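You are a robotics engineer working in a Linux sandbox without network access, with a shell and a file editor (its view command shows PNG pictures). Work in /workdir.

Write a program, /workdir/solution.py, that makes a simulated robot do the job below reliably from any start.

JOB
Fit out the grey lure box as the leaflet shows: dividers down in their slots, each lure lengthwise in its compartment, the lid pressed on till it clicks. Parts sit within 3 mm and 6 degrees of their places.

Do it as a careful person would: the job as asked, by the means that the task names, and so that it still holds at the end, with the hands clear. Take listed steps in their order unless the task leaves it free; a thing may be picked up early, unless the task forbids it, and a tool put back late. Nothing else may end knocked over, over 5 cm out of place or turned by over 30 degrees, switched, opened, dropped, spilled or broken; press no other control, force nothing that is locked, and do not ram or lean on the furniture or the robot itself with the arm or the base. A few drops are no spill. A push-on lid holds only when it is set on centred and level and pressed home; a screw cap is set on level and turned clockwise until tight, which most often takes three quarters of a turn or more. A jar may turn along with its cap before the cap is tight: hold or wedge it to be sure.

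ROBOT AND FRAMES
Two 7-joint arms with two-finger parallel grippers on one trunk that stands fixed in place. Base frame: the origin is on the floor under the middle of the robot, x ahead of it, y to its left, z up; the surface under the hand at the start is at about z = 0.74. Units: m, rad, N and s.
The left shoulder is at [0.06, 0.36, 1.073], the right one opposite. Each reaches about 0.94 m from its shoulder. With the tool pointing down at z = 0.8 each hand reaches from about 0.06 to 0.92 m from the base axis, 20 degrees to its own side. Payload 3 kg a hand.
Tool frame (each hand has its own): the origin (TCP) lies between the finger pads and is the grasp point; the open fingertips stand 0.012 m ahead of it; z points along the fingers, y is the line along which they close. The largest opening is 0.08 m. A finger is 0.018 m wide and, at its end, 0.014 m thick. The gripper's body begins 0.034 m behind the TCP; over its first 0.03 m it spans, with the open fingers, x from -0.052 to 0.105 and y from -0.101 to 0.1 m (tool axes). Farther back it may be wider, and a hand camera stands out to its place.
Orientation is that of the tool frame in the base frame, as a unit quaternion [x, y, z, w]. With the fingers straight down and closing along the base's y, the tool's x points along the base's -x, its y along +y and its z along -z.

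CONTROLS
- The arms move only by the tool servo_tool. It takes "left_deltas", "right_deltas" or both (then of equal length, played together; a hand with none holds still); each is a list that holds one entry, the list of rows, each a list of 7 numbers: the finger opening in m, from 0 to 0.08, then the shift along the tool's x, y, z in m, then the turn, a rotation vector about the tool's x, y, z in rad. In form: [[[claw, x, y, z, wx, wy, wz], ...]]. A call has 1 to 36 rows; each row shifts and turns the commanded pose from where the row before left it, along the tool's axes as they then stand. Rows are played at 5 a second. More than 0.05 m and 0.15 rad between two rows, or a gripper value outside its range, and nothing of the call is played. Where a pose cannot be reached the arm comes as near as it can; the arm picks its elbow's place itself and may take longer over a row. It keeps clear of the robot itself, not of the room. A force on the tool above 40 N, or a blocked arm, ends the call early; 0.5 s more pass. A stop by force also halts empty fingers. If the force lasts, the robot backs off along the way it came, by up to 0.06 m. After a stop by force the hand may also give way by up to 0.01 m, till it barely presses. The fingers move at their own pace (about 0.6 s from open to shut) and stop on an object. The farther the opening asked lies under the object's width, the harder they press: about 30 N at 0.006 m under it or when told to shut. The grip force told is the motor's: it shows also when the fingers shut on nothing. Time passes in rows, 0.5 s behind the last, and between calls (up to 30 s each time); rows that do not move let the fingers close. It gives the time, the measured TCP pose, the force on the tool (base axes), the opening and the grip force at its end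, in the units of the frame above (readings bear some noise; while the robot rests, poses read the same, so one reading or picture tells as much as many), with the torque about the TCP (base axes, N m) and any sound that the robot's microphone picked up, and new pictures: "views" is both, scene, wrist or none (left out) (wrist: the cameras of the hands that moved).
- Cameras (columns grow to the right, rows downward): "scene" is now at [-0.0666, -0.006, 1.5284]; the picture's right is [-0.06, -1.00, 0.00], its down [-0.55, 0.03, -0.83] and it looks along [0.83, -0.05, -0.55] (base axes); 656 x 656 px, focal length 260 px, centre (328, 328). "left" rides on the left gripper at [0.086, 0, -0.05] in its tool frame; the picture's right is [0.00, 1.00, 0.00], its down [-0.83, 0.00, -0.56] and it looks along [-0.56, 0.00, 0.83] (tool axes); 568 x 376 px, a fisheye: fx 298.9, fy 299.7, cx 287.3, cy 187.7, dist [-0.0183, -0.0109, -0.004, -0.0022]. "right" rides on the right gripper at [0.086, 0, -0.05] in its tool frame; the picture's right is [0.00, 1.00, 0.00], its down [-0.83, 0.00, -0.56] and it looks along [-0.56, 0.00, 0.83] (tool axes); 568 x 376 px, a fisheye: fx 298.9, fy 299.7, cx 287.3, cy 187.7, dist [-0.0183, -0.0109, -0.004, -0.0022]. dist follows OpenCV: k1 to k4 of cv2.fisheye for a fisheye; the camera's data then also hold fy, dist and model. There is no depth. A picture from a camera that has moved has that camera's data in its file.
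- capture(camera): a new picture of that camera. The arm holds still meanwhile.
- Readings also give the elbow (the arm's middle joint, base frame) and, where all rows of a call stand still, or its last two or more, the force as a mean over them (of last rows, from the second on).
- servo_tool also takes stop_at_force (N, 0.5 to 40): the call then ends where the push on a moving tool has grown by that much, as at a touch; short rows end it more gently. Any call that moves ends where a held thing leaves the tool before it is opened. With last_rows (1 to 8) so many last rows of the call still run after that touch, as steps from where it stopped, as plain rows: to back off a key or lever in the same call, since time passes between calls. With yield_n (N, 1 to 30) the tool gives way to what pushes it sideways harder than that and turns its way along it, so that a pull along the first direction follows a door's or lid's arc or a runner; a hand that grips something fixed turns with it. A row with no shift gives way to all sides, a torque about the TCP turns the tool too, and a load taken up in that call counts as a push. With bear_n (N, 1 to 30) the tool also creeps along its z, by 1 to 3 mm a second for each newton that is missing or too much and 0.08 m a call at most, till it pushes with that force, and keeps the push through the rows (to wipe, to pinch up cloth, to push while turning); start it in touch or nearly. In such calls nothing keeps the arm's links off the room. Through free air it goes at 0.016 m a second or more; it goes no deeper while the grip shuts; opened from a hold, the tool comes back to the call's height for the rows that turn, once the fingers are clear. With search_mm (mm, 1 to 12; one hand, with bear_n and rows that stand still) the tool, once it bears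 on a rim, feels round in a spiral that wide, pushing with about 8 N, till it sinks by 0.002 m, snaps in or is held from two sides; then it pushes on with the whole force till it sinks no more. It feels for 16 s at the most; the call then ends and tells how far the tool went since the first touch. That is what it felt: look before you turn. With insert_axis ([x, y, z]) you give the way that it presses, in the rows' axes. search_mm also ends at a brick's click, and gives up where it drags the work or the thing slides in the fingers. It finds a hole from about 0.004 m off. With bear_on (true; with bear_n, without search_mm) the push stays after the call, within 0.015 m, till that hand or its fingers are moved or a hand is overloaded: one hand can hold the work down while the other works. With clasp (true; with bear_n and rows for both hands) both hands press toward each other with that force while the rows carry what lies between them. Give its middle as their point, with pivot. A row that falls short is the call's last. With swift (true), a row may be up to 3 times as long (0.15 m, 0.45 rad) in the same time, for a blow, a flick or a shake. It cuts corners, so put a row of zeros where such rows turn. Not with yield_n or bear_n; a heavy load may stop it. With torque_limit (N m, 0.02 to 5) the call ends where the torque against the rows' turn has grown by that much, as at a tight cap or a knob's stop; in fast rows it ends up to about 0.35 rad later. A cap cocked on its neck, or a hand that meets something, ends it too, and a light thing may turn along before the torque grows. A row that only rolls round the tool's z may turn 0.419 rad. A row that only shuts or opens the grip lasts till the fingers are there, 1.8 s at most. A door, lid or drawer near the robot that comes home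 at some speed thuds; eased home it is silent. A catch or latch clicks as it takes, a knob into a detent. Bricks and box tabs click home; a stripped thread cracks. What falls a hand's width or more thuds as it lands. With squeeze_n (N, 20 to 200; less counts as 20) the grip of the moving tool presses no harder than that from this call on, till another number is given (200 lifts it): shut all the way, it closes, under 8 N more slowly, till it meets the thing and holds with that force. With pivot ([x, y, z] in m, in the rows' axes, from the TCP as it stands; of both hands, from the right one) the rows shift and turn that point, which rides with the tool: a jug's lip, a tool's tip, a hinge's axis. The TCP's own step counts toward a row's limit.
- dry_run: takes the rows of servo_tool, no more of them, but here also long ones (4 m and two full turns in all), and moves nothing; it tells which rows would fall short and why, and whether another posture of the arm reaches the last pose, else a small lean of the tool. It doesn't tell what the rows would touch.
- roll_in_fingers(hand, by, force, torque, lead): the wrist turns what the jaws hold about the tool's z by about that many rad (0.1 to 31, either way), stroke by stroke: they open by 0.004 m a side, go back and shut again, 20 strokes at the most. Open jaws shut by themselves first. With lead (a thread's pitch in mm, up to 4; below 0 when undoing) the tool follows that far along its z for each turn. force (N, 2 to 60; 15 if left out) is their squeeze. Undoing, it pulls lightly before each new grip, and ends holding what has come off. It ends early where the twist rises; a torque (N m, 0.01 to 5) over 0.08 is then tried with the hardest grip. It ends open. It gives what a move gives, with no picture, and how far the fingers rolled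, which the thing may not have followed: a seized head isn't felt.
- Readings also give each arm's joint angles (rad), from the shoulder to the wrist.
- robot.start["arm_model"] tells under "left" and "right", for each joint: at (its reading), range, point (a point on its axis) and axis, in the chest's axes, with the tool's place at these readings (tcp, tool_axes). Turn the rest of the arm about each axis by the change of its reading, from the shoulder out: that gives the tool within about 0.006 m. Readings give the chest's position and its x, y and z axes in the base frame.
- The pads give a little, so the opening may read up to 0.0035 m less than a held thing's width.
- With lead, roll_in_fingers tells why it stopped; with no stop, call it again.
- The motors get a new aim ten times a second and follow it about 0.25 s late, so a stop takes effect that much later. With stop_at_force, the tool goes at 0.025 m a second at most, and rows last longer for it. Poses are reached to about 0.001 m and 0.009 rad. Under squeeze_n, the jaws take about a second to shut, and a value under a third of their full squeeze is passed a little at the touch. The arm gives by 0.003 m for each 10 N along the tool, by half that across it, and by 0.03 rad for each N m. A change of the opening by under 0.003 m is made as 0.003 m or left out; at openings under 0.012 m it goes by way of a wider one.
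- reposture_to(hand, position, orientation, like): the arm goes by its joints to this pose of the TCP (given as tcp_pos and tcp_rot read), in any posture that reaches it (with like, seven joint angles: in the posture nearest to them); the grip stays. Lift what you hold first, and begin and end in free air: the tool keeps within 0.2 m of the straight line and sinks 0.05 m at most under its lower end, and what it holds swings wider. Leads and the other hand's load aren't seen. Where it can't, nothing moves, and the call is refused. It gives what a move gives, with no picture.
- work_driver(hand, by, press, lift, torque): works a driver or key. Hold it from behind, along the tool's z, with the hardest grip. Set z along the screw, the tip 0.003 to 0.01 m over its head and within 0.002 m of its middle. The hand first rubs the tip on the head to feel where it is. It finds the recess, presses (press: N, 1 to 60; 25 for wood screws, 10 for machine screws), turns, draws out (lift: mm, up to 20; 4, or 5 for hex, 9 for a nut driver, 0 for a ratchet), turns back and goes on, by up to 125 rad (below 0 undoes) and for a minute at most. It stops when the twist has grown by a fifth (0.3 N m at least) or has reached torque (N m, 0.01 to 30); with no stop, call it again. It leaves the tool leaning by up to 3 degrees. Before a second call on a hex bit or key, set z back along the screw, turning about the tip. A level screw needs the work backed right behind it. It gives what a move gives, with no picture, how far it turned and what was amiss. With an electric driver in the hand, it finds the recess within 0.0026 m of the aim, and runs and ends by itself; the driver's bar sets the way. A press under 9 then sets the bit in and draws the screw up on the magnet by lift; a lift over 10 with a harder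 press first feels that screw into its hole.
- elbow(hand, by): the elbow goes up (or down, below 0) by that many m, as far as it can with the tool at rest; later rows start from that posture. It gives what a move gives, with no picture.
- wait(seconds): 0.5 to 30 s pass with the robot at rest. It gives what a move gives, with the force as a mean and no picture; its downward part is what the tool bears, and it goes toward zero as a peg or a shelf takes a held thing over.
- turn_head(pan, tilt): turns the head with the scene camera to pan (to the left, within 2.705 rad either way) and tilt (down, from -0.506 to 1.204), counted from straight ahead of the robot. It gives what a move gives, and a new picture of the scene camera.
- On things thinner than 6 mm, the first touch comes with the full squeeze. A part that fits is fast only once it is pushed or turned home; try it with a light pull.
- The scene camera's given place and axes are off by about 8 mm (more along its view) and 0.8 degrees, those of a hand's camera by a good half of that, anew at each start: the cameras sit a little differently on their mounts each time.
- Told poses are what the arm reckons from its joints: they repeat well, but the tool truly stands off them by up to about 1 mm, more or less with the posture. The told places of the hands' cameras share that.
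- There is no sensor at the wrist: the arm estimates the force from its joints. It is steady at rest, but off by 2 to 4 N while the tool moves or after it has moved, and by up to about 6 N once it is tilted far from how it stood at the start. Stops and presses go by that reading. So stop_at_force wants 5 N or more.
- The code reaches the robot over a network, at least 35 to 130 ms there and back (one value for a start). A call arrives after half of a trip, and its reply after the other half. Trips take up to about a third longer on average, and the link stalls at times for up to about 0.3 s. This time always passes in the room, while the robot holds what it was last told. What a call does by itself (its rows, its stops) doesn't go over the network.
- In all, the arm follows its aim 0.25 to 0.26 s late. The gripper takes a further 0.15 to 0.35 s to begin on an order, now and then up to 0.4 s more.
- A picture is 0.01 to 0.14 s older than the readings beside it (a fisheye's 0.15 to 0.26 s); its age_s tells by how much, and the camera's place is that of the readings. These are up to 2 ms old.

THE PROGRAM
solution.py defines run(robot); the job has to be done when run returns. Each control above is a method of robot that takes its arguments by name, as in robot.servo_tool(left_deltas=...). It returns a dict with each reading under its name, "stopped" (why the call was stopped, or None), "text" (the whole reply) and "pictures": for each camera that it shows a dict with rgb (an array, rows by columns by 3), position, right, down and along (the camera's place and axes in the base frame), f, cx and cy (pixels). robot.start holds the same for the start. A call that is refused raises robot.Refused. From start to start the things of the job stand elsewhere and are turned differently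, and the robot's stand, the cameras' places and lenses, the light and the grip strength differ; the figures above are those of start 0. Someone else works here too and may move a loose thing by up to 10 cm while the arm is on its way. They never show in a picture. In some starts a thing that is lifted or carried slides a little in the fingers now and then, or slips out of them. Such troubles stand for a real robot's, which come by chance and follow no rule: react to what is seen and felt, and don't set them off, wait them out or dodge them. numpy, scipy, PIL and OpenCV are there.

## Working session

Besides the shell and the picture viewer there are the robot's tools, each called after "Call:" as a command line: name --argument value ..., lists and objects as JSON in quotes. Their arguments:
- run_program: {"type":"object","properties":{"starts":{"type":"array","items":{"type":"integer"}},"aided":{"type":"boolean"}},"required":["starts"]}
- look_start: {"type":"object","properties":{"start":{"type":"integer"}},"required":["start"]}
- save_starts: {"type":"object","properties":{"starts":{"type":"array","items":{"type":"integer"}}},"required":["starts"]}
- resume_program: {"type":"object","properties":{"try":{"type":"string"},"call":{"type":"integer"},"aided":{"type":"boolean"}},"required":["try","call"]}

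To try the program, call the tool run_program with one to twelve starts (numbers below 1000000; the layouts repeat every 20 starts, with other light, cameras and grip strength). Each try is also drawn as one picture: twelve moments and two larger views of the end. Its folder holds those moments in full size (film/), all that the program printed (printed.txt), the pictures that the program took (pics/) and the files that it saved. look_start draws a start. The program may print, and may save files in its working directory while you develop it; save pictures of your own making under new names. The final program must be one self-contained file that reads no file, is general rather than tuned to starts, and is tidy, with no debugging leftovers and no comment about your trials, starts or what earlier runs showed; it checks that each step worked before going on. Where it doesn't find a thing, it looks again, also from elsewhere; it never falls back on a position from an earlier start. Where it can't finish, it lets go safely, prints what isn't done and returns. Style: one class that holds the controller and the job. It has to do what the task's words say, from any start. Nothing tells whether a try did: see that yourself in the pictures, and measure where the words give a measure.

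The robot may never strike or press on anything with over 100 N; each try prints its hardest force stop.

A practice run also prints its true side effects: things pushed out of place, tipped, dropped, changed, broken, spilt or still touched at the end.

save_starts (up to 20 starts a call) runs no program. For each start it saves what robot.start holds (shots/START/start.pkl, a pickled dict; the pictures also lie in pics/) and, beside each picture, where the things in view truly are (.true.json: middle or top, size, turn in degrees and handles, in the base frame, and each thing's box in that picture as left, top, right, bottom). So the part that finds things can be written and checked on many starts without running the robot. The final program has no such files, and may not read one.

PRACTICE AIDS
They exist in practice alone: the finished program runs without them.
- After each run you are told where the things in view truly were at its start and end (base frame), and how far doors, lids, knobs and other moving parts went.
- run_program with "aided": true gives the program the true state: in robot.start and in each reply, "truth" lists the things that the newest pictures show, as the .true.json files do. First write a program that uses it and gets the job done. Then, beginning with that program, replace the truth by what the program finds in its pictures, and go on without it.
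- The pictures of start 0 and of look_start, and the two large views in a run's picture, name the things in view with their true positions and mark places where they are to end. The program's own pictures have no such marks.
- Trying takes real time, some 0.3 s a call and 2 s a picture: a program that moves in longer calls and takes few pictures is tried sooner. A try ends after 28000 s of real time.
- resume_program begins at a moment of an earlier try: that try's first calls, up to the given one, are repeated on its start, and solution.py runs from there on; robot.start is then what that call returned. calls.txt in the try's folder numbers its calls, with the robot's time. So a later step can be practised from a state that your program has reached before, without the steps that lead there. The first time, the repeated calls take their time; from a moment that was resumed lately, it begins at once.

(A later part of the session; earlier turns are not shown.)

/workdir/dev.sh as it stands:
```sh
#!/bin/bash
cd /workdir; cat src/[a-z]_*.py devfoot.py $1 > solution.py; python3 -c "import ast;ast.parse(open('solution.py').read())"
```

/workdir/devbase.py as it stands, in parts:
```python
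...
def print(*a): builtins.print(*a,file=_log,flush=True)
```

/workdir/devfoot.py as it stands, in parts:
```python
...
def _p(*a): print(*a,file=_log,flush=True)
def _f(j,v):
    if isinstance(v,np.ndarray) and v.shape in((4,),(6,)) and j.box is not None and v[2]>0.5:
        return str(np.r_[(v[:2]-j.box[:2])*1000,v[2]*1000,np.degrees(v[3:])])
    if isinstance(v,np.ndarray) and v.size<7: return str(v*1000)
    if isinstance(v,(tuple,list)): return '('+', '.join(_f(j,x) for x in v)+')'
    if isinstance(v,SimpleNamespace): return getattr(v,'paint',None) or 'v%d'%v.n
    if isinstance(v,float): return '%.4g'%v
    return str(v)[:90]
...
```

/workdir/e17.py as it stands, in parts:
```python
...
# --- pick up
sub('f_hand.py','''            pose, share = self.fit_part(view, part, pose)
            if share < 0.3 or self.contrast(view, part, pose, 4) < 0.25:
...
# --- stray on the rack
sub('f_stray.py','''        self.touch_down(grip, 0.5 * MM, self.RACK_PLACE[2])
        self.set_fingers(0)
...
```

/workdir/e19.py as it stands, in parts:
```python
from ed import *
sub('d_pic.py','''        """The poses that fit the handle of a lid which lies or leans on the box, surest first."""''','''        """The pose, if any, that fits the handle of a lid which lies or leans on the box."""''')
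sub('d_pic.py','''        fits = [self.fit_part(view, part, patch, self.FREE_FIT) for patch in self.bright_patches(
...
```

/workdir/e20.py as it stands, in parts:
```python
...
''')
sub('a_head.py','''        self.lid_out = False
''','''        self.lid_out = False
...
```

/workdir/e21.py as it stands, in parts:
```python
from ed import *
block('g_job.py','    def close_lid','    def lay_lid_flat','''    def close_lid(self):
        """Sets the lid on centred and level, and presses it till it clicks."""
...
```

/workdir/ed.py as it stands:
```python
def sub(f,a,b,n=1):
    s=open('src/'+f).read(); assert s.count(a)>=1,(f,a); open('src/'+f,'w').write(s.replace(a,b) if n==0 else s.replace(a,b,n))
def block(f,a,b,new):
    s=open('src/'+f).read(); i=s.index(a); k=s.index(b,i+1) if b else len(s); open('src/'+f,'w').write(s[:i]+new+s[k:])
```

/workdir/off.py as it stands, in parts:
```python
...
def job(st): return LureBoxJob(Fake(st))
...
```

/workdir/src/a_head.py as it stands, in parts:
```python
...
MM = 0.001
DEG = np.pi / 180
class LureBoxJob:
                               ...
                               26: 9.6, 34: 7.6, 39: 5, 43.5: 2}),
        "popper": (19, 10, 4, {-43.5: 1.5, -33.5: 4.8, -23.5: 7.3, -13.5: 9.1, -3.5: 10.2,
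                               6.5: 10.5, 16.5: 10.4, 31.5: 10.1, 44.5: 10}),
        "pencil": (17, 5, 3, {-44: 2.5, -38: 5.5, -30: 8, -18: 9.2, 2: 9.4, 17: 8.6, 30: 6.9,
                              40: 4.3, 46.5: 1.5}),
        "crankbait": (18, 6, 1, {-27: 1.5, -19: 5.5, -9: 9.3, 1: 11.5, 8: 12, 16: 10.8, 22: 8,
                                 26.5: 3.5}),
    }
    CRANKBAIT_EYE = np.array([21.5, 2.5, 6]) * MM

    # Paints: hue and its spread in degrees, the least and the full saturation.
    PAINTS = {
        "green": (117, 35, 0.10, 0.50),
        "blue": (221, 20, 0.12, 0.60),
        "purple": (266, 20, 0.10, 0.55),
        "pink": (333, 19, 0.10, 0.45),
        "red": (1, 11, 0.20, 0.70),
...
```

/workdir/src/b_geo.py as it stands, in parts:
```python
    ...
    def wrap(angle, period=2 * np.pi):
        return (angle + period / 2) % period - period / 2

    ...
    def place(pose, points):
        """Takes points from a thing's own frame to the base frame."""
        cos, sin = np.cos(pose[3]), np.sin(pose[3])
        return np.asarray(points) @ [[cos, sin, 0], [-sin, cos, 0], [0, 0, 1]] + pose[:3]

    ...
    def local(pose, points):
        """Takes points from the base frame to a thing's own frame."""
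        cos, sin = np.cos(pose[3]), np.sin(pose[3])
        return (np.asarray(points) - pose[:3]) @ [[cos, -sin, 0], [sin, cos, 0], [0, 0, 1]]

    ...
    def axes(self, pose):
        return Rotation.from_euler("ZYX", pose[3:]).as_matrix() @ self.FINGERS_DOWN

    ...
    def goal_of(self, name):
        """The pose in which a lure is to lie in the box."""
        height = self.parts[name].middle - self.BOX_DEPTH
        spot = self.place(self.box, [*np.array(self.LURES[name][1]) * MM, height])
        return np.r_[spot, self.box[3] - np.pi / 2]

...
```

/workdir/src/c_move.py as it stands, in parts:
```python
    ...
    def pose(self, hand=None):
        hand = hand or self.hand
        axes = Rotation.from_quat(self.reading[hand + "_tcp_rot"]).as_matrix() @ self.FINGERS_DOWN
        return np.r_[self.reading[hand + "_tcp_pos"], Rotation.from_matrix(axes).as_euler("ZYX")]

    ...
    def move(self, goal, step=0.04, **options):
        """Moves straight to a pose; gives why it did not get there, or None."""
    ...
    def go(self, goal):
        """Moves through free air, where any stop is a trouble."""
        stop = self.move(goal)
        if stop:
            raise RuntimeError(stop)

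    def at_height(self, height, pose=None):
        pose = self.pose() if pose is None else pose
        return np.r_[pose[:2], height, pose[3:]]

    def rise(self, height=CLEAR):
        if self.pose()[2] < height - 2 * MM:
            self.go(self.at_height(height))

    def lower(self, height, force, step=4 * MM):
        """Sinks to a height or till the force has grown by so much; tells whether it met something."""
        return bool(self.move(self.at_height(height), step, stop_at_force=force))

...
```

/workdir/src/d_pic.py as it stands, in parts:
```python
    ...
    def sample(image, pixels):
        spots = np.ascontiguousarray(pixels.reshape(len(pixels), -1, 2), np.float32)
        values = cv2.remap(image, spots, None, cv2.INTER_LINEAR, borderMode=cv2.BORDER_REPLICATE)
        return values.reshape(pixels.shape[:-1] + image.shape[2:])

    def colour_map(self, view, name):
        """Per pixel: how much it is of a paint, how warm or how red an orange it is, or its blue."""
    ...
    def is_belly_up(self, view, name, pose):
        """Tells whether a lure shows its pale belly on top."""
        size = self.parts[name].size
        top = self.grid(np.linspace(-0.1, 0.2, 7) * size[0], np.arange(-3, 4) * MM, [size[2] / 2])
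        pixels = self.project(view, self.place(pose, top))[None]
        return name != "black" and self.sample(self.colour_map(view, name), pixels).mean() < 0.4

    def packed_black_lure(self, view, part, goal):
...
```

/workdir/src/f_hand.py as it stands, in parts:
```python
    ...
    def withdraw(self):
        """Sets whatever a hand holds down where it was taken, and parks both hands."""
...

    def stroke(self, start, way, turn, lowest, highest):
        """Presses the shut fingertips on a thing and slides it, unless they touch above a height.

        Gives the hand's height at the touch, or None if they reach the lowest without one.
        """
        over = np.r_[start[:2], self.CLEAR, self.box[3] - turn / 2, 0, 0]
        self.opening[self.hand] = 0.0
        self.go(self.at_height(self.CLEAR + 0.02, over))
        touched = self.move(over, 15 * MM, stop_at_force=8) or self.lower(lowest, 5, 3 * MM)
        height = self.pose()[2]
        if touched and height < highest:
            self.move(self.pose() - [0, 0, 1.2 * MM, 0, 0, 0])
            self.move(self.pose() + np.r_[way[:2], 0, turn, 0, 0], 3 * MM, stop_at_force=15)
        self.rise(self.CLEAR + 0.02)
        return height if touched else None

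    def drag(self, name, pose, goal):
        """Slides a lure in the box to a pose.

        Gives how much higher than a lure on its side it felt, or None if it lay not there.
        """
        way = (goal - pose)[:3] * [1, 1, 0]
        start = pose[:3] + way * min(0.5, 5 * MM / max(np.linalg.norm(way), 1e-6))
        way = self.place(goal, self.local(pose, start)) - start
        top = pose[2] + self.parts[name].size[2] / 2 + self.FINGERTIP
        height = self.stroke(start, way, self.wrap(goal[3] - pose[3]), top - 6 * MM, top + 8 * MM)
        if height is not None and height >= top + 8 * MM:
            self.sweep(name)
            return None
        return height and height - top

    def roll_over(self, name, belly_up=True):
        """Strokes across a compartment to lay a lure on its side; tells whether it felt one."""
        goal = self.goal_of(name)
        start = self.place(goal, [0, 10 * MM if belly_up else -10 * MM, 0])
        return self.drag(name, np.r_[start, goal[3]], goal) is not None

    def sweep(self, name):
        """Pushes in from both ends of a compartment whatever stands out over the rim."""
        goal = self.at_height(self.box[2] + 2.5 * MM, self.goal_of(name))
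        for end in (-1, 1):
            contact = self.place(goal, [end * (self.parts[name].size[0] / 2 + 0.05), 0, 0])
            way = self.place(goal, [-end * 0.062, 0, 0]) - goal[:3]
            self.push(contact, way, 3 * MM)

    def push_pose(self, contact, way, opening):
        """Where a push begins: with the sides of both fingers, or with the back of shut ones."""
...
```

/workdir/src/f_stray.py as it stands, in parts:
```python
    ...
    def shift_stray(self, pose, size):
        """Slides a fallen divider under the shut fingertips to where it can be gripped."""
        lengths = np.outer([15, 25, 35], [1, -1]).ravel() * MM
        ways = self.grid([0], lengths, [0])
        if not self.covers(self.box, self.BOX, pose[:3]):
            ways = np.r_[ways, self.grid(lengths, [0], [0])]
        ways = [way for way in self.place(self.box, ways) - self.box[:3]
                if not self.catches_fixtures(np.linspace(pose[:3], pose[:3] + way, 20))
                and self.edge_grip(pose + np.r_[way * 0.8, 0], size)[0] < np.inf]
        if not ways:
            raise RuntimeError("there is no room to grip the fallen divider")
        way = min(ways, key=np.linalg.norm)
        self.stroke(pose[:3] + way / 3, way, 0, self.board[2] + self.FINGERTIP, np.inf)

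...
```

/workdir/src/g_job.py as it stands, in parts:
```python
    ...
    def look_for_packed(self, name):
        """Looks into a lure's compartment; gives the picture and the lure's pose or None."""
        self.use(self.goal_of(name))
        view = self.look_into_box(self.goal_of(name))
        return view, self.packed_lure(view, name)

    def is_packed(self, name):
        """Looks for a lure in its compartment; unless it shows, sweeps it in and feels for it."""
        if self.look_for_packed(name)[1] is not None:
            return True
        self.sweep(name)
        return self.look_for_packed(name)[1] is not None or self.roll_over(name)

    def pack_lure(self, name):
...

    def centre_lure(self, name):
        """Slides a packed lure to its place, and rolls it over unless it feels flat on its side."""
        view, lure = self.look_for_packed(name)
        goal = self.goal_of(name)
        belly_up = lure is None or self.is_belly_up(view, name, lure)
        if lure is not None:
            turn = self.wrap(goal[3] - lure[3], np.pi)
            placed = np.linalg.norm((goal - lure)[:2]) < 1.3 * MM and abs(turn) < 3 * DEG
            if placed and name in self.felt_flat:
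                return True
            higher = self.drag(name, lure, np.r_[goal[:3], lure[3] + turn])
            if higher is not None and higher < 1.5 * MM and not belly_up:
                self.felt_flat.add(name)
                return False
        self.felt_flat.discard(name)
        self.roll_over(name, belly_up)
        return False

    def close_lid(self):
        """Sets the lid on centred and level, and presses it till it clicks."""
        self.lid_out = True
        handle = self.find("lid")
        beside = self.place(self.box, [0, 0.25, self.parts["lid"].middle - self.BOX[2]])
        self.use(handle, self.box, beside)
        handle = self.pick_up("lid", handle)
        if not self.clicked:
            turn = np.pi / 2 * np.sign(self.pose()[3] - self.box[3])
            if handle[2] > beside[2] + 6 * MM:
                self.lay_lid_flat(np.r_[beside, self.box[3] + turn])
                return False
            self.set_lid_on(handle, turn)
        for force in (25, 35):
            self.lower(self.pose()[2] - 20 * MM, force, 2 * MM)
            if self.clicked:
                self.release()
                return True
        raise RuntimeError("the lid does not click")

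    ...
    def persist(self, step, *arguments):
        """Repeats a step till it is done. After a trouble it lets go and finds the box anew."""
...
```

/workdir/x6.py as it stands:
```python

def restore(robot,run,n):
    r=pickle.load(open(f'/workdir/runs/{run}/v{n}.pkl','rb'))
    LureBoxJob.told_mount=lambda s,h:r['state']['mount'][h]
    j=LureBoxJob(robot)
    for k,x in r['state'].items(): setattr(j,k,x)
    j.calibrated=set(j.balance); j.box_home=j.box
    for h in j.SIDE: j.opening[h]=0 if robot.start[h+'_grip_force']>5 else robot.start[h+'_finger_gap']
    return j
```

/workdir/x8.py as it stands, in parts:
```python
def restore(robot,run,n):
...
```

```bash
cd /workdir && cat > x7.py <<'E'

def state(j,name,tag):
    goal=j.goal_of(name)
    view,lure=j.look_for_packed(name)
    t=[t for t in view.truth if name in t['name']][0]
    print(tag,'->',t['foot_top_z'],t['yaw'],(np.array(t['centre'])-goal[:3])*1000,view.n)
    return lure,t['foot_top_z'][1]-t['foot_top_z'][0]
def tip(j,name,side,start,tilt,sink,end=11):
    goal=j.goal_of(name); part=j.parts[name]
    spot=j.place(goal,[part.grip[0]*0.7,side*start*MM,0])
    over=np.r_[spot[:2],j.CLEAR,j.box[3],side*tilt*DEG,0]
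    over[:2]-=(j.axes(over)@[0,0,j.FINGERTIP])[:2]
    j.opening[j.hand]=0.0
    j.go(j.at_height(j.CLEAR+0.02,over)); j.go(over)
    j.lower(goal[2]+part.size[2]/2+j.FINGERTIP,5,3*MM)
    j.move(j.pose()-[0,0,1.2*MM,0,0,0])
    way=j.place(goal,[0,side*(end-start)*MM,-sink*MM])-goal[:3]
    r=j.move(j.pose()+np.r_[way,0,0,0],3*MM,stop_at_force=15)
    _p('stroke',r,_f(j,j.pose()),j.reading[j.hand+'_force'])
    j.rise(j.CLEAR+0.02)
    return state(j,name,(side,start,tilt,sink))
def towall(j,name,side,lure):
    goal=j.goal_of(name)
    lure=goal.copy() if lure is None else lure
    lure[3]=goal[3]+j.wrap(lure[3]-goal[3],np.pi)
    off=j.local(goal,lure[:3])[1]
    if side*off>-8*MM: j.drag(name,lure,np.r_[j.place(goal,[0,-side*10*MM,0]),goal[3]])
def run(robot):
    j=restore(robot,'049_start8',103)
    lure,h=state(j,'red','first')
    for args in TRIALS:
        towall(j,'red',1,lure)
        lure,h=tip(j,'red',1,*args)
        if h<0.02 and STOP: break
    j.withdraw()
TRIALS=[(-7,18,3),(-7,18,4),(-7,18,4),(-7,18,4),(-7,18,4),(-7,18,4)]; STOP=False
E
cat x6.py x7.py > x8.py; ./dev.sh x8.py; python3 - <<'E'
from off import *
j=job(8); print(j.axes(np.array([0,0,0,0,0.3,0])))
E
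```

```text
[[-0.96  0.   -0.3 ]
 [ 0.    1.    0.  ]
 [ 0.3   0.   -0.96]]
```

Call:
resume_program --try "runs/049_start8" --call 439 --aided true

```text
start 8: the program ran to its end; ended at 724 s after 78 calls; force stops 0; side effects: none; picture: runs/051_start8/film.png
truly, at the start (base frame, m): orange divider middle [0.508, -0.065, 0.771], turned -90.0 degrees; orange divider middle [0.508, -0.107, 0.771], turned -90.0 degrees; orange divider middle [0.508, -0.149, 0.771], turned -90.0 degrees; orange divider middle [0.508, -0.191, 0.771], turned -90.0 degrees; green minnow lure middle [0.63, -0.095, 0.762], turned -77.0 degrees; blue minnow lure middle [0.705, 0.16, 0.762], turned -77.0 degrees; pink popper lure middle [0.575, -0.095, 0.763], turned -88.0 degrees; purple pencil lure middle [0.705, 0.03, 0.762], turned -77.0 degrees; red crankbait lure middle [0.575, -0.205, 0.763], turned -82.0 degrees; yellow crankbait lure middle [0.725, 0.27, 0.763], turned -82.0 degrees; black crankbait lure middle [0.685, -0.095, 0.763], turned -82.0 degrees; clear lid middle [0.588, 0.378, 0.767], turned -99.0 degrees; grey lure box middle [0.575, 0.1, 0.771], turned -90.0 degrees; lure packing board middle [0.62, 0.1, 0.753], turned -90.0 degrees; lure box leaflet middle [0.887, 0.193, 0.873], turned -91.0 degrees
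truly, at the end (base frame, m): orange divider middle [0.618, 0.101, 0.772], turned -90.0 degrees; orange divider middle [0.574, 0.101, 0.772], turned -90.0 degrees; orange divider middle [0.53, 0.136, 0.772], turned -89.0 degrees; orange divider middle [0.53, 0.066, 0.772], turned -90.0 degrees; green minnow lure middle [0.619, 0.154, 0.766], turned -75.0 degrees; blue minnow lure middle [0.619, 0.048, 0.766], turned -75.0 degrees; pink popper lure middle [0.575, 0.153, 0.767], turned -89.0 degrees; purple pencil lure middle [0.575, 0.048, 0.766], turned -74.0 degrees; red crankbait lure middle [0.521, 0.171, 0.767], turned -80.0 degrees; yellow crankbait lure middle [0.534, 0.099, 0.767], turned -75.0 degrees; black crankbait lure middle [0.53, 0.03, 0.767], turned -81.0 degrees; clear lid middle [0.588, 0.378, 0.767], turned -99.0 degrees
first -> [0.758, 0.782] 4.0 [-9.2 -3.5  2.7] 1
(1, -7, 18, 3) -> [0.758, 0.776] -12.0 [ 6.9 -4.9  0.1] 2
(1, -7, 18, 4) -> [0.758, 0.776] -79.0 [-9.1  0.4 -0.1] 3
(1, -7, 18, 4) -> [0.758, 0.776] -79.0 [-5.8  0.5 -0.6] 4
(1, -7, 18, 4) -> [0.758, 0.776] -79.0 [-8.2 -0.1 -0.4] 5
(1, -7, 18, 4) -> [0.758, 0.776] -81.0 [-7.   0.2 -0.6] 6
(1, -7, 18, 4) -> [0.758, 0.776] -80.0 [-5.9 -0.4 -0. ] 7
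```

```bash
cd /workdir && grep  "lower\|stroke" runs/051_start8/log.txt | cut -c1-200
```

```text
 - lower (0.7819, 5, 0.003) = True at [-48.8  70.7 794.1   0.1   0.1   0.2] F [-0.6, 0.6, 2.3] 
- lower (0.7879, 5, 0.003) = True at [-47.2  66.  792.1   0.3  18.3  -0.2] F [1.1, 1.7, 1.1] 
stroke stopped in row 7 (left hand): the force on the tool changed by as much as was asked; the commanded pose now lies on the row's line, as far along as the tool got [-33.6  66.3 790.5   0.3  18.3  
 - lower (0.7821, 5, 0.003) = True at [-41.7  66.4 788.2   0.9   0.   -0.1] F [0.4, 0.9, 1.8] 
- lower (0.7881, 5, 0.003) = False at [-48.2  65.2 788.6   0.5  17.9  -0.3] F [1.6, 2.1, 2.2] 
stroke stopped in row 7 (left hand): the force on the tool changed by as much as was asked; the commanded pose now lies on the row's line, as far along as the tool got [-37.8  65.2 787.6   0.4  18.2  
 - lower (0.7826, 5, 0.003) = True at [-54.   68.8 788.3   0.    0.1   0.2] F [-0.1, 1.4, 3.0] 
- lower (0.7886, 5, 0.003) = True at [-48.7  65.8 788.8   1.3  17.9  -0.2] F [1.4, 0.7, 2.7] 
stroke stopped in row 8 (left hand): the force on the tool changed by as much as was asked; the commanded pose now lies on the row's line, as far along as the tool got [-35.6  66.1 786.1   1.4  17.9  
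- lower (0.7884, 5, 0.003) = True at [-48.3  65.1 789.3   1.2  17.9  -0.1] F [0.9, 0.9, 3.2] 
stroke stopped in row 8 (left hand): the force on the tool changed by as much as was asked; the commanded pose now lies on the row's line, as far along as the tool got [-34.   65.6 789.4   1.   18.3  
- lower (0.7886, 5, 0.003) = True at [-47.9  65.7 789.1   1.3  17.9  -0.2] F [0.6, 1.2, 3.6] 
stroke stopped in row 8 (left hand): the force on the tool changed by as much as was asked; the commanded pose now lies on the row's line, as far along as the tool got [-33.8  65.9 789.3   1.3  18.4  
 - lower (0.782, 5, 0.003) = True at [-54.5  70.4 788.2   0.1  -0.1   0.1] F [0.1, 0.5, 1.9] 
- lower (0.788, 5, 0.003) = True at [-48.9  65.8 788.8   1.1  17.9   0.1] F [1.1, -0.1, 3.2] 
stroke None [-32.4  65.8 785.2   1.1  17.8   0. ] [-5.9, 0.9, 6.3]
```

```bash
cd /workdir && cat > e22.py <<'E'
from ed import *
sub('f_hand.py','''def stroke(self, start, way, turn, lowest, highest):''','''def stroke(self, start, way, lowest, highest, turn=0.0, lean=0.0):''')
sub('f_hand.py','''self.box[3] - turn / 2, 0, 0]
''','''self.box[3] - turn / 2, lean, 0]
        over[:2] -= (self.axes(over) @ [0, 0, self.FINGERTIP])[:2]
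''')
sub('f_hand.py','''np.r_[way[:2], 0, turn, 0, 0]''','''np.r_[way, turn, 0, 0]''')
block('f_hand.py','    def drag','    def sweep','''    def drag(self, name, pose, goal):
        """Slides a lure in the box to a pose.

        Gives how much higher than a lure on its side it felt, or None if it lay not there.
        """
        way = (goal - pose)[:3] * [1, 1, 0]
        start = pose[:3] + way * min(0.5, 5 * MM / max(np.linalg.norm(way), 1e-6))
        turn = self.wrap(goal[3] - pose[3], np.pi)
        end = self.place(np.r_[goal[:2], start[2], turn], start - pose[:3])
        top = goal[2] + self.parts[name].size[2] / 2 + self.FINGERTIP
        height = self.stroke(start, end - start, top - 6 * MM, top + 8 * MM, turn)
        if height is not None and height >= top + 8 * MM:
            self.sweep(name)
            return None
        return height and height - top

    def roll_over(self, name, side):
        """Tips an upright lure to one side of its compartment, from the wall at the other side.

        Level fingertips would only slide it, so they lean and bear on one edge of its back.
        """
        goal = self.goal_of(name)
        wall, start, end = self.place(goal, np.array([[0, -10, 0], [4, -7, 0], [4, 10, -3]])
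                                      * [MM, side * MM, MM])
        higher = self.drag(name, goal, np.r_[wall, goal[3]])
        if higher is not None and higher > self.ROLLED:
            top = goal[2] + self.parts[name].size[2] / 2 + self.FINGERTIP
            self.stroke(start, end - start, top, top + 8 * MM, lean=15 * DEG * side)

''')
sub('a_head.py','''    CRANKBAIT_EYE =''','''    ROLLED = 1.5 * MM
    CRANKBAIT_EYE =''')
sub('f_stray.py','''way, 0, self.board[2] + self.FINGERTIP, np.inf)''','''way, self.board[2] + self.FINGERTIP, np.inf)''')
sub('d_pic.py','''        return name != "black" and self.sample(self.colour_map(view, name), pixels).mean() < 0.4
''','''        colour = np.median(self.sample(view.rgb, pixels)[0], axis=0)
        return colour.min() > 0.7 * max(colour.max(), np.median(view.rgb))
''')
sub('g_job.py','''        return self.look_for_packed(name)[1] is not None or self.roll_over(name)
''','''        goal = self.goal_of(name)
        return self.look_for_packed(name)[1] is not None or self.drag(name, goal, goal) is not None
''')
block('g_job.py','    def centre_lure','    def close_lid','''    def centre_lure(self, name):
        """Slides a packed lure to its place, and rolls it over unless it feels flat on its side."""
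        view, lure = self.look_for_packed(name)
        goal = self.goal_of(name)
        if lure is None:
            lure = goal
        elif (name in self.felt_flat and np.linalg.norm((goal - lure)[:2]) < 1.3 * MM
              and abs(self.wrap(goal[3] - lure[3], np.pi)) < 3 * DEG):
            return True
        self.felt_flat.discard(name)
        higher = self.drag(name, lure, goal)
        if higher is not None and higher > self.ROLLED:
            self.roll_over(name, -1 if self.is_belly_up(view, name, lure) else 1)
        elif higher is not None:
            self.felt_flat.add(name)
        return False

''')
E
python3 e22.py; cat > x7.py <<'E'

def run(robot):
    j=restore(robot,'049_start8',103)
    for n in ('red','yellow'): print(j.persist(j.centre_lure,n))
    j.withdraw()
E
cat x6.py x7.py > x8.py; ./dev.sh x8.py
```

```text
(no output)
```

Call:
resume_program --try "runs/049_start8" --call 439 --aided true

```text
start 8: the program ran to its end; ended at 722 s after 78 calls; force stops 0; side effects: none; picture: runs/052_start8/film.png
truly, at the start (base frame, m): orange divider middle [0.508, -0.065, 0.771], turned -90.0 degrees; orange divider middle [0.508, -0.107, 0.771], turned -90.0 degrees; orange divider middle [0.508, -0.149, 0.771], turned -90.0 degrees; orange divider middle [0.508, -0.191, 0.771], turned -90.0 degrees; green minnow lure middle [0.63, -0.095, 0.762], turned -77.0 degrees; blue minnow lure middle [0.705, 0.16, 0.762], turned -77.0 degrees; pink popper lure middle [0.575, -0.095, 0.763], turned -88.0 degrees; purple pencil lure middle [0.705, 0.03, 0.762], turned -77.0 degrees; red crankbait lure middle [0.575, -0.205, 0.763], turned -82.0 degrees; yellow crankbait lure middle [0.725, 0.27, 0.763], turned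 -82.0 degrees; black crankbait lure middle [0.685, -0.095, 0.763], turned -82.0 degrees; clear lid middle [0.588, 0.378, 0.767], turned -99.0 degrees; grey lure box middle [0.575, 0.1, 0.771], turned -90.0 degrees; lure packing board middle [0.62, 0.1, 0.753], turned -90.0 degrees; lure box leaflet middle [0.887, 0.193, 0.873], turned -91.0 degrees
truly, at the end (base frame, m): orange divider middle [0.614, 0.103, 0.772], turned -88.0 degrees; orange divider middle [0.57, 0.102, 0.772], turned -88.0 degrees; orange divider middle [0.525, 0.135, 0.772], turned -88.0 degrees; orange divider middle [0.527, 0.065, 0.772], turned -88.0 degrees; green minnow lure middle [0.614, 0.156, 0.766], turned -74.0 degrees; blue minnow lure middle [0.617, 0.05, 0.766], turned -74.0 degrees; pink popper lure middle [0.57, 0.154, 0.767], turned -88.0 degrees; purple pencil lure middle [0.572, 0.049, 0.766], turned -73.0 degrees; red crankbait lure middle [0.524, 0.171, 0.767], turned -79.0 degrees; yellow crankbait lure middle [0.526, 0.101, 0.767], turned -78.0 degrees; black crankbait lure middle [0.528, 0.03, 0.767], turned -80.0 degrees; clear lid middle [0.588, 0.378, 0.767], turned -99.0 degrees
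True
True
```

```bash
cd /workdir && grep -v "touch_down\|withdraw\|find_box\|see_box\|lower" runs/052_start8/log.txt | cut -c1-200
```

```text
> centre_lure (red) t 619.3 left q [0.2 0.6 0.1] max q1 0.00
 - packed_lure (v1, red) = [-56.8  66.2 766.8 -88.8] err [-12.5  -4.6  -0.    1.4] TRUE est-true [-2.4 -0.8 -3.2] rel.box [-54.  67.] yaw 4.0 tilt 90 z [0.758, 0.782]
 > drag (red, [-56.8  66.2 766.8 -88.8], [-44.3  70.8 766.8 -90.1]) t 620.5 left q [0.2 0.4 0.1] max q1 0.20
 < drag  = 0.006526 
 - is_belly_up (v1, red, [-56.8  66.2 766.8 -88.8]) = False 
 > roll_over (red, 1) t 629.5 left q [0.2 0.3 0.1] max q1 0.28
  > drag (red, [-44.3  70.8 766.8 -90.1], [-54.3  70.8 766.8 -90.1]) t 629.5 left q [0.2 0.3 0.1] max q1 0.28
  < drag  = 0.006526 
< centre_lure  = False 
> centre_lure (red) t 644.5 left q [0.2 0.4 0.2] max q1 0.28
 - packed_lure (v2, red) = [-41.5  69.8 767.4 -82.9] err [4.6 0.1 0.  5.8] TRUE est-true [ 1.3 -1.6 -2.6] rel.box [-43.  71.] yaw 4.0 tilt 90 z [0.758, 0.782]
 > drag (red, [-41.5  69.8 767.4 -82.9], [-46.1  69.7 767.4 -88.7]) t 645.6 left q [0.2 0.4 0.1] max q1 0.28
 < drag  = 0.005592 
 - is_belly_up (v2, red, [-41.5  69.8 767.4 -82.9]) = False 
 > roll_over (red, 1) t 654.5 left q [0.3 0.3 0.1] max q1 0.29
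  > drag (red, [-46.1  69.7 767.4 -88.7], [-56.1  69.5 767.4 -88.7]) t 654.5 left q [0.3 0.3 0.1] max q1 0.29
  < drag  = 0.005692 
< centre_lure  = False 
> centre_lure (red) t 672.1 left q [0.2 0.4 0.2] max q1 0.29
 - packed_lure (v3, red) = [-42.7  70.8 767.4 -71.7] err [ 4.   1.5  0.  16.5] TRUE est-true [-1.6  0.8  0.4] rel.box [-41.  70.] yaw -157.0 tilt 90 z [0.758, 0.776]
 > drag (red, [-42.7  70.8 767.4 -71.7], [-46.6  69.3 767.4 -88.3]) t 673.1 left q [0.2 0.4 0.1] max q1 0.29
 < drag  = -0.0001911 
< centre_lure  = False 
> centre_lure (red) t 682.5 left q [0.2 0.3 0.2] max q1 0.30
 - packed_lure (v4, red) = [-47.   67.6 767.4 -89.5] err [-0.3 -1.7 -0.  -1.3] TRUE est-true [-0.2 -0.1  0.4] rel.box [-46.  68.] yaw -81.0 tilt 90 z [0.758, 0.776]
 > drag (red, [-47.   67.6 767.4 -89.5], [-46.7  69.3 767.4 -88.2]) t 683.9 left q [0.2 0.4 0.2] max q1 0.30
 < drag  = -0.000247 
< centre_lure  = False 
> centre_lure (red) t 692.7 left q [0.3 0.3 0.1] max q1 0.30
 - packed_lure (v5, red) = [-46.7  68.6 767.5 -89.1] err [ 0.1 -0.6  0.  -1. ] TRUE est-true [ 0.1 -0.2  0.5] rel.box [-46.  69.] yaw -80.0 tilt 90 z [0.758, 0.776]
< centre_lure  = True 
> centre_lure (yellow) t 693.8 left q [0.2 0.4 0.2] max q1 0.30
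 - packed_lure (v6, yellow) = [-39.9  -2.8 768.2 -84.3] err [ 4.6 -1.5  0.   4. ] TRUE est-true [-0.8  0.   1.2] rel.box [-39.  -3.] yaw -76.0 tilt 90 z [0.758, 0.776]
 > drag (yellow, [-39.9  -2.8 768.2 -84.3], [-44.5  -1.3 768.2 -88.3]) t 695.1 left q [0.3 0.5 0.2] max q1 0.30
 < drag  = -0.001122 
< centre_lure  = False 
> centre_lure (yellow) t 704.4 left q [0.4 0.4 0.1] max q1 0.39
 - packed_lure (v7, yellow) = [-44.   -2.6 768.1 -89.2] err [ 0.5 -1.2  0.  -0.9] TRUE est-true [-0.4 -0.1  1.1] rel.box [-43.  -2.] yaw -79.0 tilt 90 z [0.758, 0.776]
 > drag (yellow, [-44.   -2.6 768.1 -89.2], [-44.5  -1.3 768.1 -88.3]) t 705.6 left q [0.3 0.5 0.2] max q1 0.39
 < drag  = -0.0008515 
< centre_lure  = False 
> centre_lure (yellow) t 714.4 left q [0.4 0.4 0.1] max q1 0.39
 - packed_lure (v8, yellow) = [-45.2  -1.  767.6 -86.2] err [-0.7  0.4 -0.   2. ] TRUE est-true [-0.5  0.7  0.6] rel.box [-44.  -1.] yaw -78.0 tilt 90 z [0.758, 0.776]
< centre_lure  = True 
```

```bash
cd /workdir && wc -l src/*.py && cat src/a_head.py src/b_geo.py src/c_move.py
```

```text
  116 src/a_head.py
   90 src/b_geo.py
  105 src/c_move.py
  434 src/d_pic.py
   84 src/e_find.py
  255 src/f_hand.py
  165 src/f_stray.py
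  239 src/g_job.py
 1488 total
"""Fits out the grey lure box as its leaflet shows: dividers, then lures, then the lid.

Lengths are in m and angles in rad. The pose of a hand is (x, y, z, yaw, pitch, roll), with all
angles zero for fingers that point down and close along y. The pose of a thing is (x, y, z, yaw).
"""
from types import SimpleNamespace

import cv2
import numpy as np
from scipy.ndimage import gaussian_filter1d
from scipy.optimize import least_squares
from scipy.spatial.transform import Rotation

MM = 0.001
DEG = np.pi / 180


class LureBoxJob:
    """Controls both arms and does the job."""

    TRIES = 8

    # The robot.
    SIDE = {"left": 1, "right": -1}
    OTHER = {"left": "right", "right": "left"}
    SHOULDERS = {"left": np.array([0.06, 0.36, 1.073]), "right": np.array([0.06, -0.36, 1.073])}
    ARM, ARM_OFFSET, WRIST = 0.695, 0.088, 0.207
    EASY_REACH, FULL_REACH = 0.74, 0.79
    FINGERTIP = 12 * MM
    FINGERS_DOWN = np.diag([-1.0, 1.0, -1.0])

    # The table, the packing board on it and the box. The box's pose is the middle of its rim.
    TABLE = 0.74
    BOARD = np.array([300, 750, 14]) * MM
    BOX = np.array([135, 216, 34]) * MM
    BOX_DEPTH = 30 * MM
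    RIM = TABLE + BOARD[2] + BOX[2]
    CLEAR = RIM + 27 * MM
    RIM_X, RIB_X, RIM_Y = 66.5 * MM, 22.2 * MM, 107 * MM
    DIVIDER = np.array([40, 3, 29]) * MM
    DIVIDER_CORNER = 16.8 * MM
    RACK_PLACE = np.array([50, 42, 13]) * MM
    RACK_BASE = 3 * MM
    LID = np.array([222, 141, 11.3]) * MM
    LID_SKIRT = 7 * MM
    HANDLE = np.array([75, 13.3, 14]) * MM

    # The leaflet's plan, in mm from the middle of the box. All lures head to the box's -y.
    SLOTS = [(44.5, 0), (0, 0), (-44.5, 35.3), (-44.5, -35.3)]
    LURES = {
        "purple": ("pencil", (0, -53)),
        "blue": ("minnow", (44.5, -53)),
        "black": ("crankbait", (-44.5, -70.7)),
        "green": ("minnow", (44.5, 53)),
        "pink": ("popper", (0, 53)),
        "red": ("crankbait", (-44.5, 70.7)),
        "yellow": ("crankbait", (-44.5, 0)),
    }

    # Lures on their side, in mm: the height, where to grip, how far tailward of its place to let
    # go (a falling lure runs on headward), and the half widths from tail to head.
    SHAPES = {
        "minnow": (16, 10, 4, {-42.5: 2, -34: 4.3, -24: 6.7, -14: 8.6, -4: 9.8, 6: 10.4, 16: 10.5,
                               26: 9.6, 34: 7.6, 39: 5, 43.5: 2}),
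        "popper": (19, 10, 4, {-43.5: 1.5, -33.5: 4.8, -23.5: 7.3, -13.5: 9.1, -3.5: 10.2,
                               6.5: 10.5, 16.5: 10.4, 31.5: 10.1, 44.5: 10}),
        "pencil": (17, 5, 3, {-44: 2.5, -38: 5.5, -30: 8, -18: 9.2, 2: 9.4, 17: 8.6, 30: 6.9,
                              40: 4.3, 46.5: 1.5}),
        "crankbait": (18, 6, 1, {-27: 1.5, -19: 5.5, -9: 9.3, 1: 11.5, 8: 12, 16: 10.8, 22: 8,
                                 26.5: 3.5}),
    }
    ROLLED = 1.5 * MM
    CRANKBAIT_EYE = np.array([21.5, 2.5, 6]) * MM

    # Paints: hue and its spread in degrees, the least and the full saturation.
    PAINTS = {
        "green": (117, 35, 0.10, 0.50),
        "blue": (221, 20, 0.12, 0.60),
        "purple": (266, 20, 0.10, 0.55),
        "pink": (333, 19, 0.10, 0.45),
        "red": (1, 11, 0.20, 0.70),
        "yellow": (48, 11, 0.28, 0.68),
        "orange": (23, 10, 0.55, 0.80),
        "eye": (50, 14, 0.12, 0.30),
    }

    # How far a fit may stray from its guess in x, y, z and yaw.
    LEVEL_FIT = (15 * MM, 15 * MM, 0, 20 * DEG)
    FREE_FIT = (15 * MM, 15 * MM, 15 * MM, 20 * DEG)

    def __init__(self, robot):
        self.robot = robot
        self.reading = robot.start
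        self.hand = "left"
        self.opening = {hand: 0.08 for hand in self.SIDE}
        self.mount = {hand: self.told_mount(hand) for hand in self.SIDE}
        self.balance = {}
        self.calibrated = set()
        self.parts = {name: self.lure_model(name) for name in self.LURES}
        self.parts["divider"] = self.divider_model()
        self.parts["lid"] = self.handle_model()
        self.box = None
        self.board = None
        self.rack = []
        self.racked = []
        self.seen = {}
        self.taken_from = {}
        self.box_home = None
        self.filled = set()
        self.felt_flat = set()
        self.unconfirmed = np.zeros(4)
        self.divider_out = False
        self.lid_out = False
        self.clicked = False
        self.troubled = False

    # ------------------------------------------------------------------ geometry

    @staticmethod
    def wrap(angle, period=2 * np.pi):
        return (angle + period / 2) % period - period / 2

    @staticmethod
    def place(pose, points):
        """Takes points from a thing's own frame to the base frame."""
        cos, sin = np.cos(pose[3]), np.sin(pose[3])
        return np.asarray(points) @ [[cos, sin, 0], [-sin, cos, 0], [0, 0, 1]] + pose[:3]

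    @staticmethod
    def local(pose, points):
        """Takes points from the base frame to a thing's own frame."""
        cos, sin = np.cos(pose[3]), np.sin(pose[3])
        return (np.asarray(points) - pose[:3]) @ [[cos, -sin, 0], [sin, cos, 0], [0, 0, 1]]

    def covers(self, pose, size, points, margin=0.0):
        """Tells which points lie over a rectangle of that size."""
        return (np.abs(self.local(pose, points)[..., :2]) < np.asarray(size[:2]) / 2 + margin).all(-1)

    @staticmethod
    def grid(xs, ys, zs):
        return np.stack(np.meshgrid(xs, ys, zs, indexing="ij"), -1).reshape(-1, 3)

    def corners(self, size):
        return self.grid(*([-half, half] for half in size / 2))

    def axes(self, pose):
        return Rotation.from_euler("ZYX", pose[3:]).as_matrix() @ self.FINGERS_DOWN

    def from_tool(self, pose, points):
        return np.asarray(points) @ self.axes(pose).T + pose[:3]

    def to_tool(self, pose, points):
        return (np.asarray(points) - pose[:3]) @ self.axes(pose)

    # A part's model holds: its paint, points that span its outline, its size, the height of its
    # middle over what it lies on, the height under which it is hidden, the least share of its
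    # outline and the least score that a picture must show, the point to grip it at, the opening to
    # come with, how much higher than it seems it may lie, and the gaps of fingers that hold it.

    def lure_model(self, name):
        """The painted part of a lure's body, head along +x, without its pale belly at -y."""
        height, grip, lead, widths = self.SHAPES[self.LURES[name][0]]
        along, half = np.array(list(widths.items()), float).T
        turn = np.linspace(-2.5, 2.5, 21)
        points = np.stack([np.outer(along, np.ones_like(turn)), np.outer(half, np.cos(turn)),
                           np.outer(half, np.sin(turn)) * height / 2 / half.max()], -1)
        size = np.array([np.ptp(along), 2 * half.max(), height]) * MM
        return SimpleNamespace(
            paint=name, points=points.reshape(-1, 3) * MM, size=size, middle=size[2] / 2,
            hidden=-np.inf, least_share=0.3, least_score=0.9 if name == "black" else 0.75,
            grip=[grip * MM, 0, self.FINGERTIP + MM - size[2] / 2], opening=36 * MM,
            higher=14 * MM, gaps=(12 * MM, 27 * MM), lead=lead * MM)

    def divider_model(self):
        """A divider as it stands in the rack, whose rails hide its foot."""
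        return SimpleNamespace(
            paint="orange", points=self.corners(self.DIVIDER), size=self.DIVIDER, middle=17.5 * MM,
            hidden=-4.5 * MM, least_share=0.3, least_score=0.9,
            grip=[0, 0, 11.5 * MM], opening=20 * MM, higher=2 * MM, gaps=(1 * MM, 4 * MM))

    def handle_model(self):
        """The black handle in the middle of the clear lid."""
        return SimpleNamespace(
            paint="black", points=self.corners(self.HANDLE), size=self.HANDLE,
            middle=self.LID[2] + self.HANDLE[2] / 2, hidden=-np.inf, least_share=0.75,
            least_score=0.9, grip=[0, 0, 6 * MM], opening=40 * MM, higher=self.BOX[2],
            gaps=(11 * MM, 16 * MM))

    def over_box(self, name, margin=0.0):
        """Tells whether a part was last seen in or over the box."""
        return name in self.seen and self.covers(self.box, self.BOX, self.seen[name][:3], margin)

    def on_lid(self, pose):
        return "lid" in self.seen and self.covers(self.seen["lid"], self.LID, pose[:3], -3 * MM)

    def goal_of(self, name):
        """The pose in which a lure is to lie in the box."""
        height = self.parts[name].middle - self.BOX_DEPTH
        spot = self.place(self.box, [*np.array(self.LURES[name][1]) * MM, height])
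        return np.r_[spot, self.box[3] - np.pi / 2]

    def slot_pose(self, slot):
        """The pose of a divider that is down in its slot."""
        height = self.DIVIDER[2] / 2 - self.BOX_DEPTH
        return np.r_[self.place(self.box, [*np.array(slot) * MM, height]), self.box[3]]

    # ------------------------------------------------------------------ moving

    def pose(self, hand=None):
        hand = hand or self.hand
        axes = Rotation.from_quat(self.reading[hand + "_tcp_rot"]).as_matrix() @ self.FINGERS_DOWN
        return np.r_[self.reading[hand + "_tcp_pos"], Rotation.from_matrix(axes).as_euler("ZYX")]

    def gap(self):
        return self.reading[self.hand + "_finger_gap"]

    def holding(self):
        return self.opening[self.hand] == 0 and self.gap() > 0.8 * MM

    def stretch(self, hand, *spots):
        """How far the farthest of these spots lies from a shoulder, seen from above."""
        return max(np.linalg.norm(spot[:2] - self.SHOULDERS[hand][:2]) for spot in spots)

    def within_reach(self, pose):
        """The pose, drawn level towards the shoulder if the arm would else be at full stretch."""
        way = self.from_tool(pose, [0, 0, -self.WRIST]) - self.SHOULDERS[self.hand]
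        reach = np.sqrt(self.ARM ** 2 - way[2] ** 2) + self.ARM_OFFSET
        return pose - np.r_[way[:2] * max(1 - reach / np.linalg.norm(way[:2]), 0), np.zeros(4)]

    def easy_yaw(self, yaw):
        """Of a yaw and its opposite, the one that the working wrist turns to more easily."""
        middle = -30 * DEG * self.SIDE[self.hand]
        return middle + self.wrap(yaw - middle, np.pi)

    def play(self, steps, **options):
        """Plays steps of the working hand and one that stands still; gives why it stopped, or None."""
        rows = [[self.opening[self.hand], *map(float, step)] for step in [*steps, np.zeros(6)]]
        for first in range(0, len(rows), 36):
            deltas = {self.hand + "_deltas": [rows[first:first + 36]]}
            self.reading = self.robot.servo_tool(**deltas, **options)
            self.clicked |= self.lid_out and "snap" in self.reading["text"]
            if self.reading["stopped"]:
                break
        return self.reading["stopped"]

    def move(self, goal, step=0.04, **options):
        """Moves straight to a pose; gives why it did not get there, or None."""
        way = goal - self.pose()
        count = int(max(np.linalg.norm(way[:3]) / step, np.abs(way[3:]).sum() / 0.14)) + 1
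        poses = np.linspace(self.pose(), goal, count + 1)
        turns = Rotation.from_matrix([self.axes(pose) for pose in poses])
        shifts = [self.to_tool(start, end[:3]) for start, end in zip(poses, poses[1:])]
        stop = self.play(np.c_[shifts, (turns[:-1].inv() * turns[1:]).as_rotvec()], **options)
        miss = np.abs(goal - self.pose())
        if not stop and (miss[:3].max() > 10 * MM or miss[3:].max() > 4 * DEG):
            return "the arm fell short"
        return stop

    def go(self, goal):
        """Moves through free air, where any stop is a trouble."""
        stop = self.move(goal)
        if stop:
            raise RuntimeError(stop)

    def at_height(self, height, pose=None):
        pose = self.pose() if pose is None else pose
        return np.r_[pose[:2], height, pose[3:]]

    def rise(self, height=CLEAR):
        if self.pose()[2] < height - 2 * MM:
            self.go(self.at_height(height))

    def lower(self, height, force, step=4 * MM):
        """Sinks to a height or till the force has grown by so much; tells whether it met something."""
        return bool(self.move(self.at_height(height), step, stop_at_force=force))

    def touch_down(self, goal, clearance, doubt=0.0):
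        """Sinks to about a pose till the fingertips touch, and eases off so that they can close."""
        if not self.move(self.at_height(goal[2] + doubt + 3 * MM, goal), 15 * MM, stop_at_force=8):
            self.lower(goal[2] - 8 * MM, 6, 1.5 * MM)
        self.go(self.at_height(self.pose()[2] + clearance))

    def set_fingers(self, opening):
        self.opening[self.hand] = float(min(opening, 0.08))
        self.play([])

    def park(self):
        """Takes the empty working hand up and to its own side, in the arm's first posture."""
        place = [0.4, 0.5 * self.SIDE[self.hand], 1.02]
        stop = self.move(self.at_height(max(self.pose()[2], self.CLEAR + 0.08)))
        self.opening[self.hand] = 0.08
        stop = stop or self.move(np.r_[place, 0, 0, 0])
        posture, first = (list(reading[self.hand + "_joint angles"])
                          for reading in (self.reading, self.robot.start))
        if stop or abs(posture[2] - first[2]) > 0.8:
            self.reading = self.robot.reposture_to(hand=self.hand, position=place,
                                                   orientation=[0, 1, 0, 0], like=first)
            self.go(np.r_[place, 0, 0, 0])

    def change_to(self, hand):
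        if hand != self.hand:
            self.park()
            self.hand = hand
        if hand not in self.calibrated:
            self.find_box()

    def use(self, *spots):
        """Changes hands if the working one barely reaches these spots and the other does better."""
        if self.stretch(self.hand, *spots) > self.EASY_REACH:
            self.change_to(min(self.SIDE, key=lambda hand: self.stretch(hand, *spots)))
```

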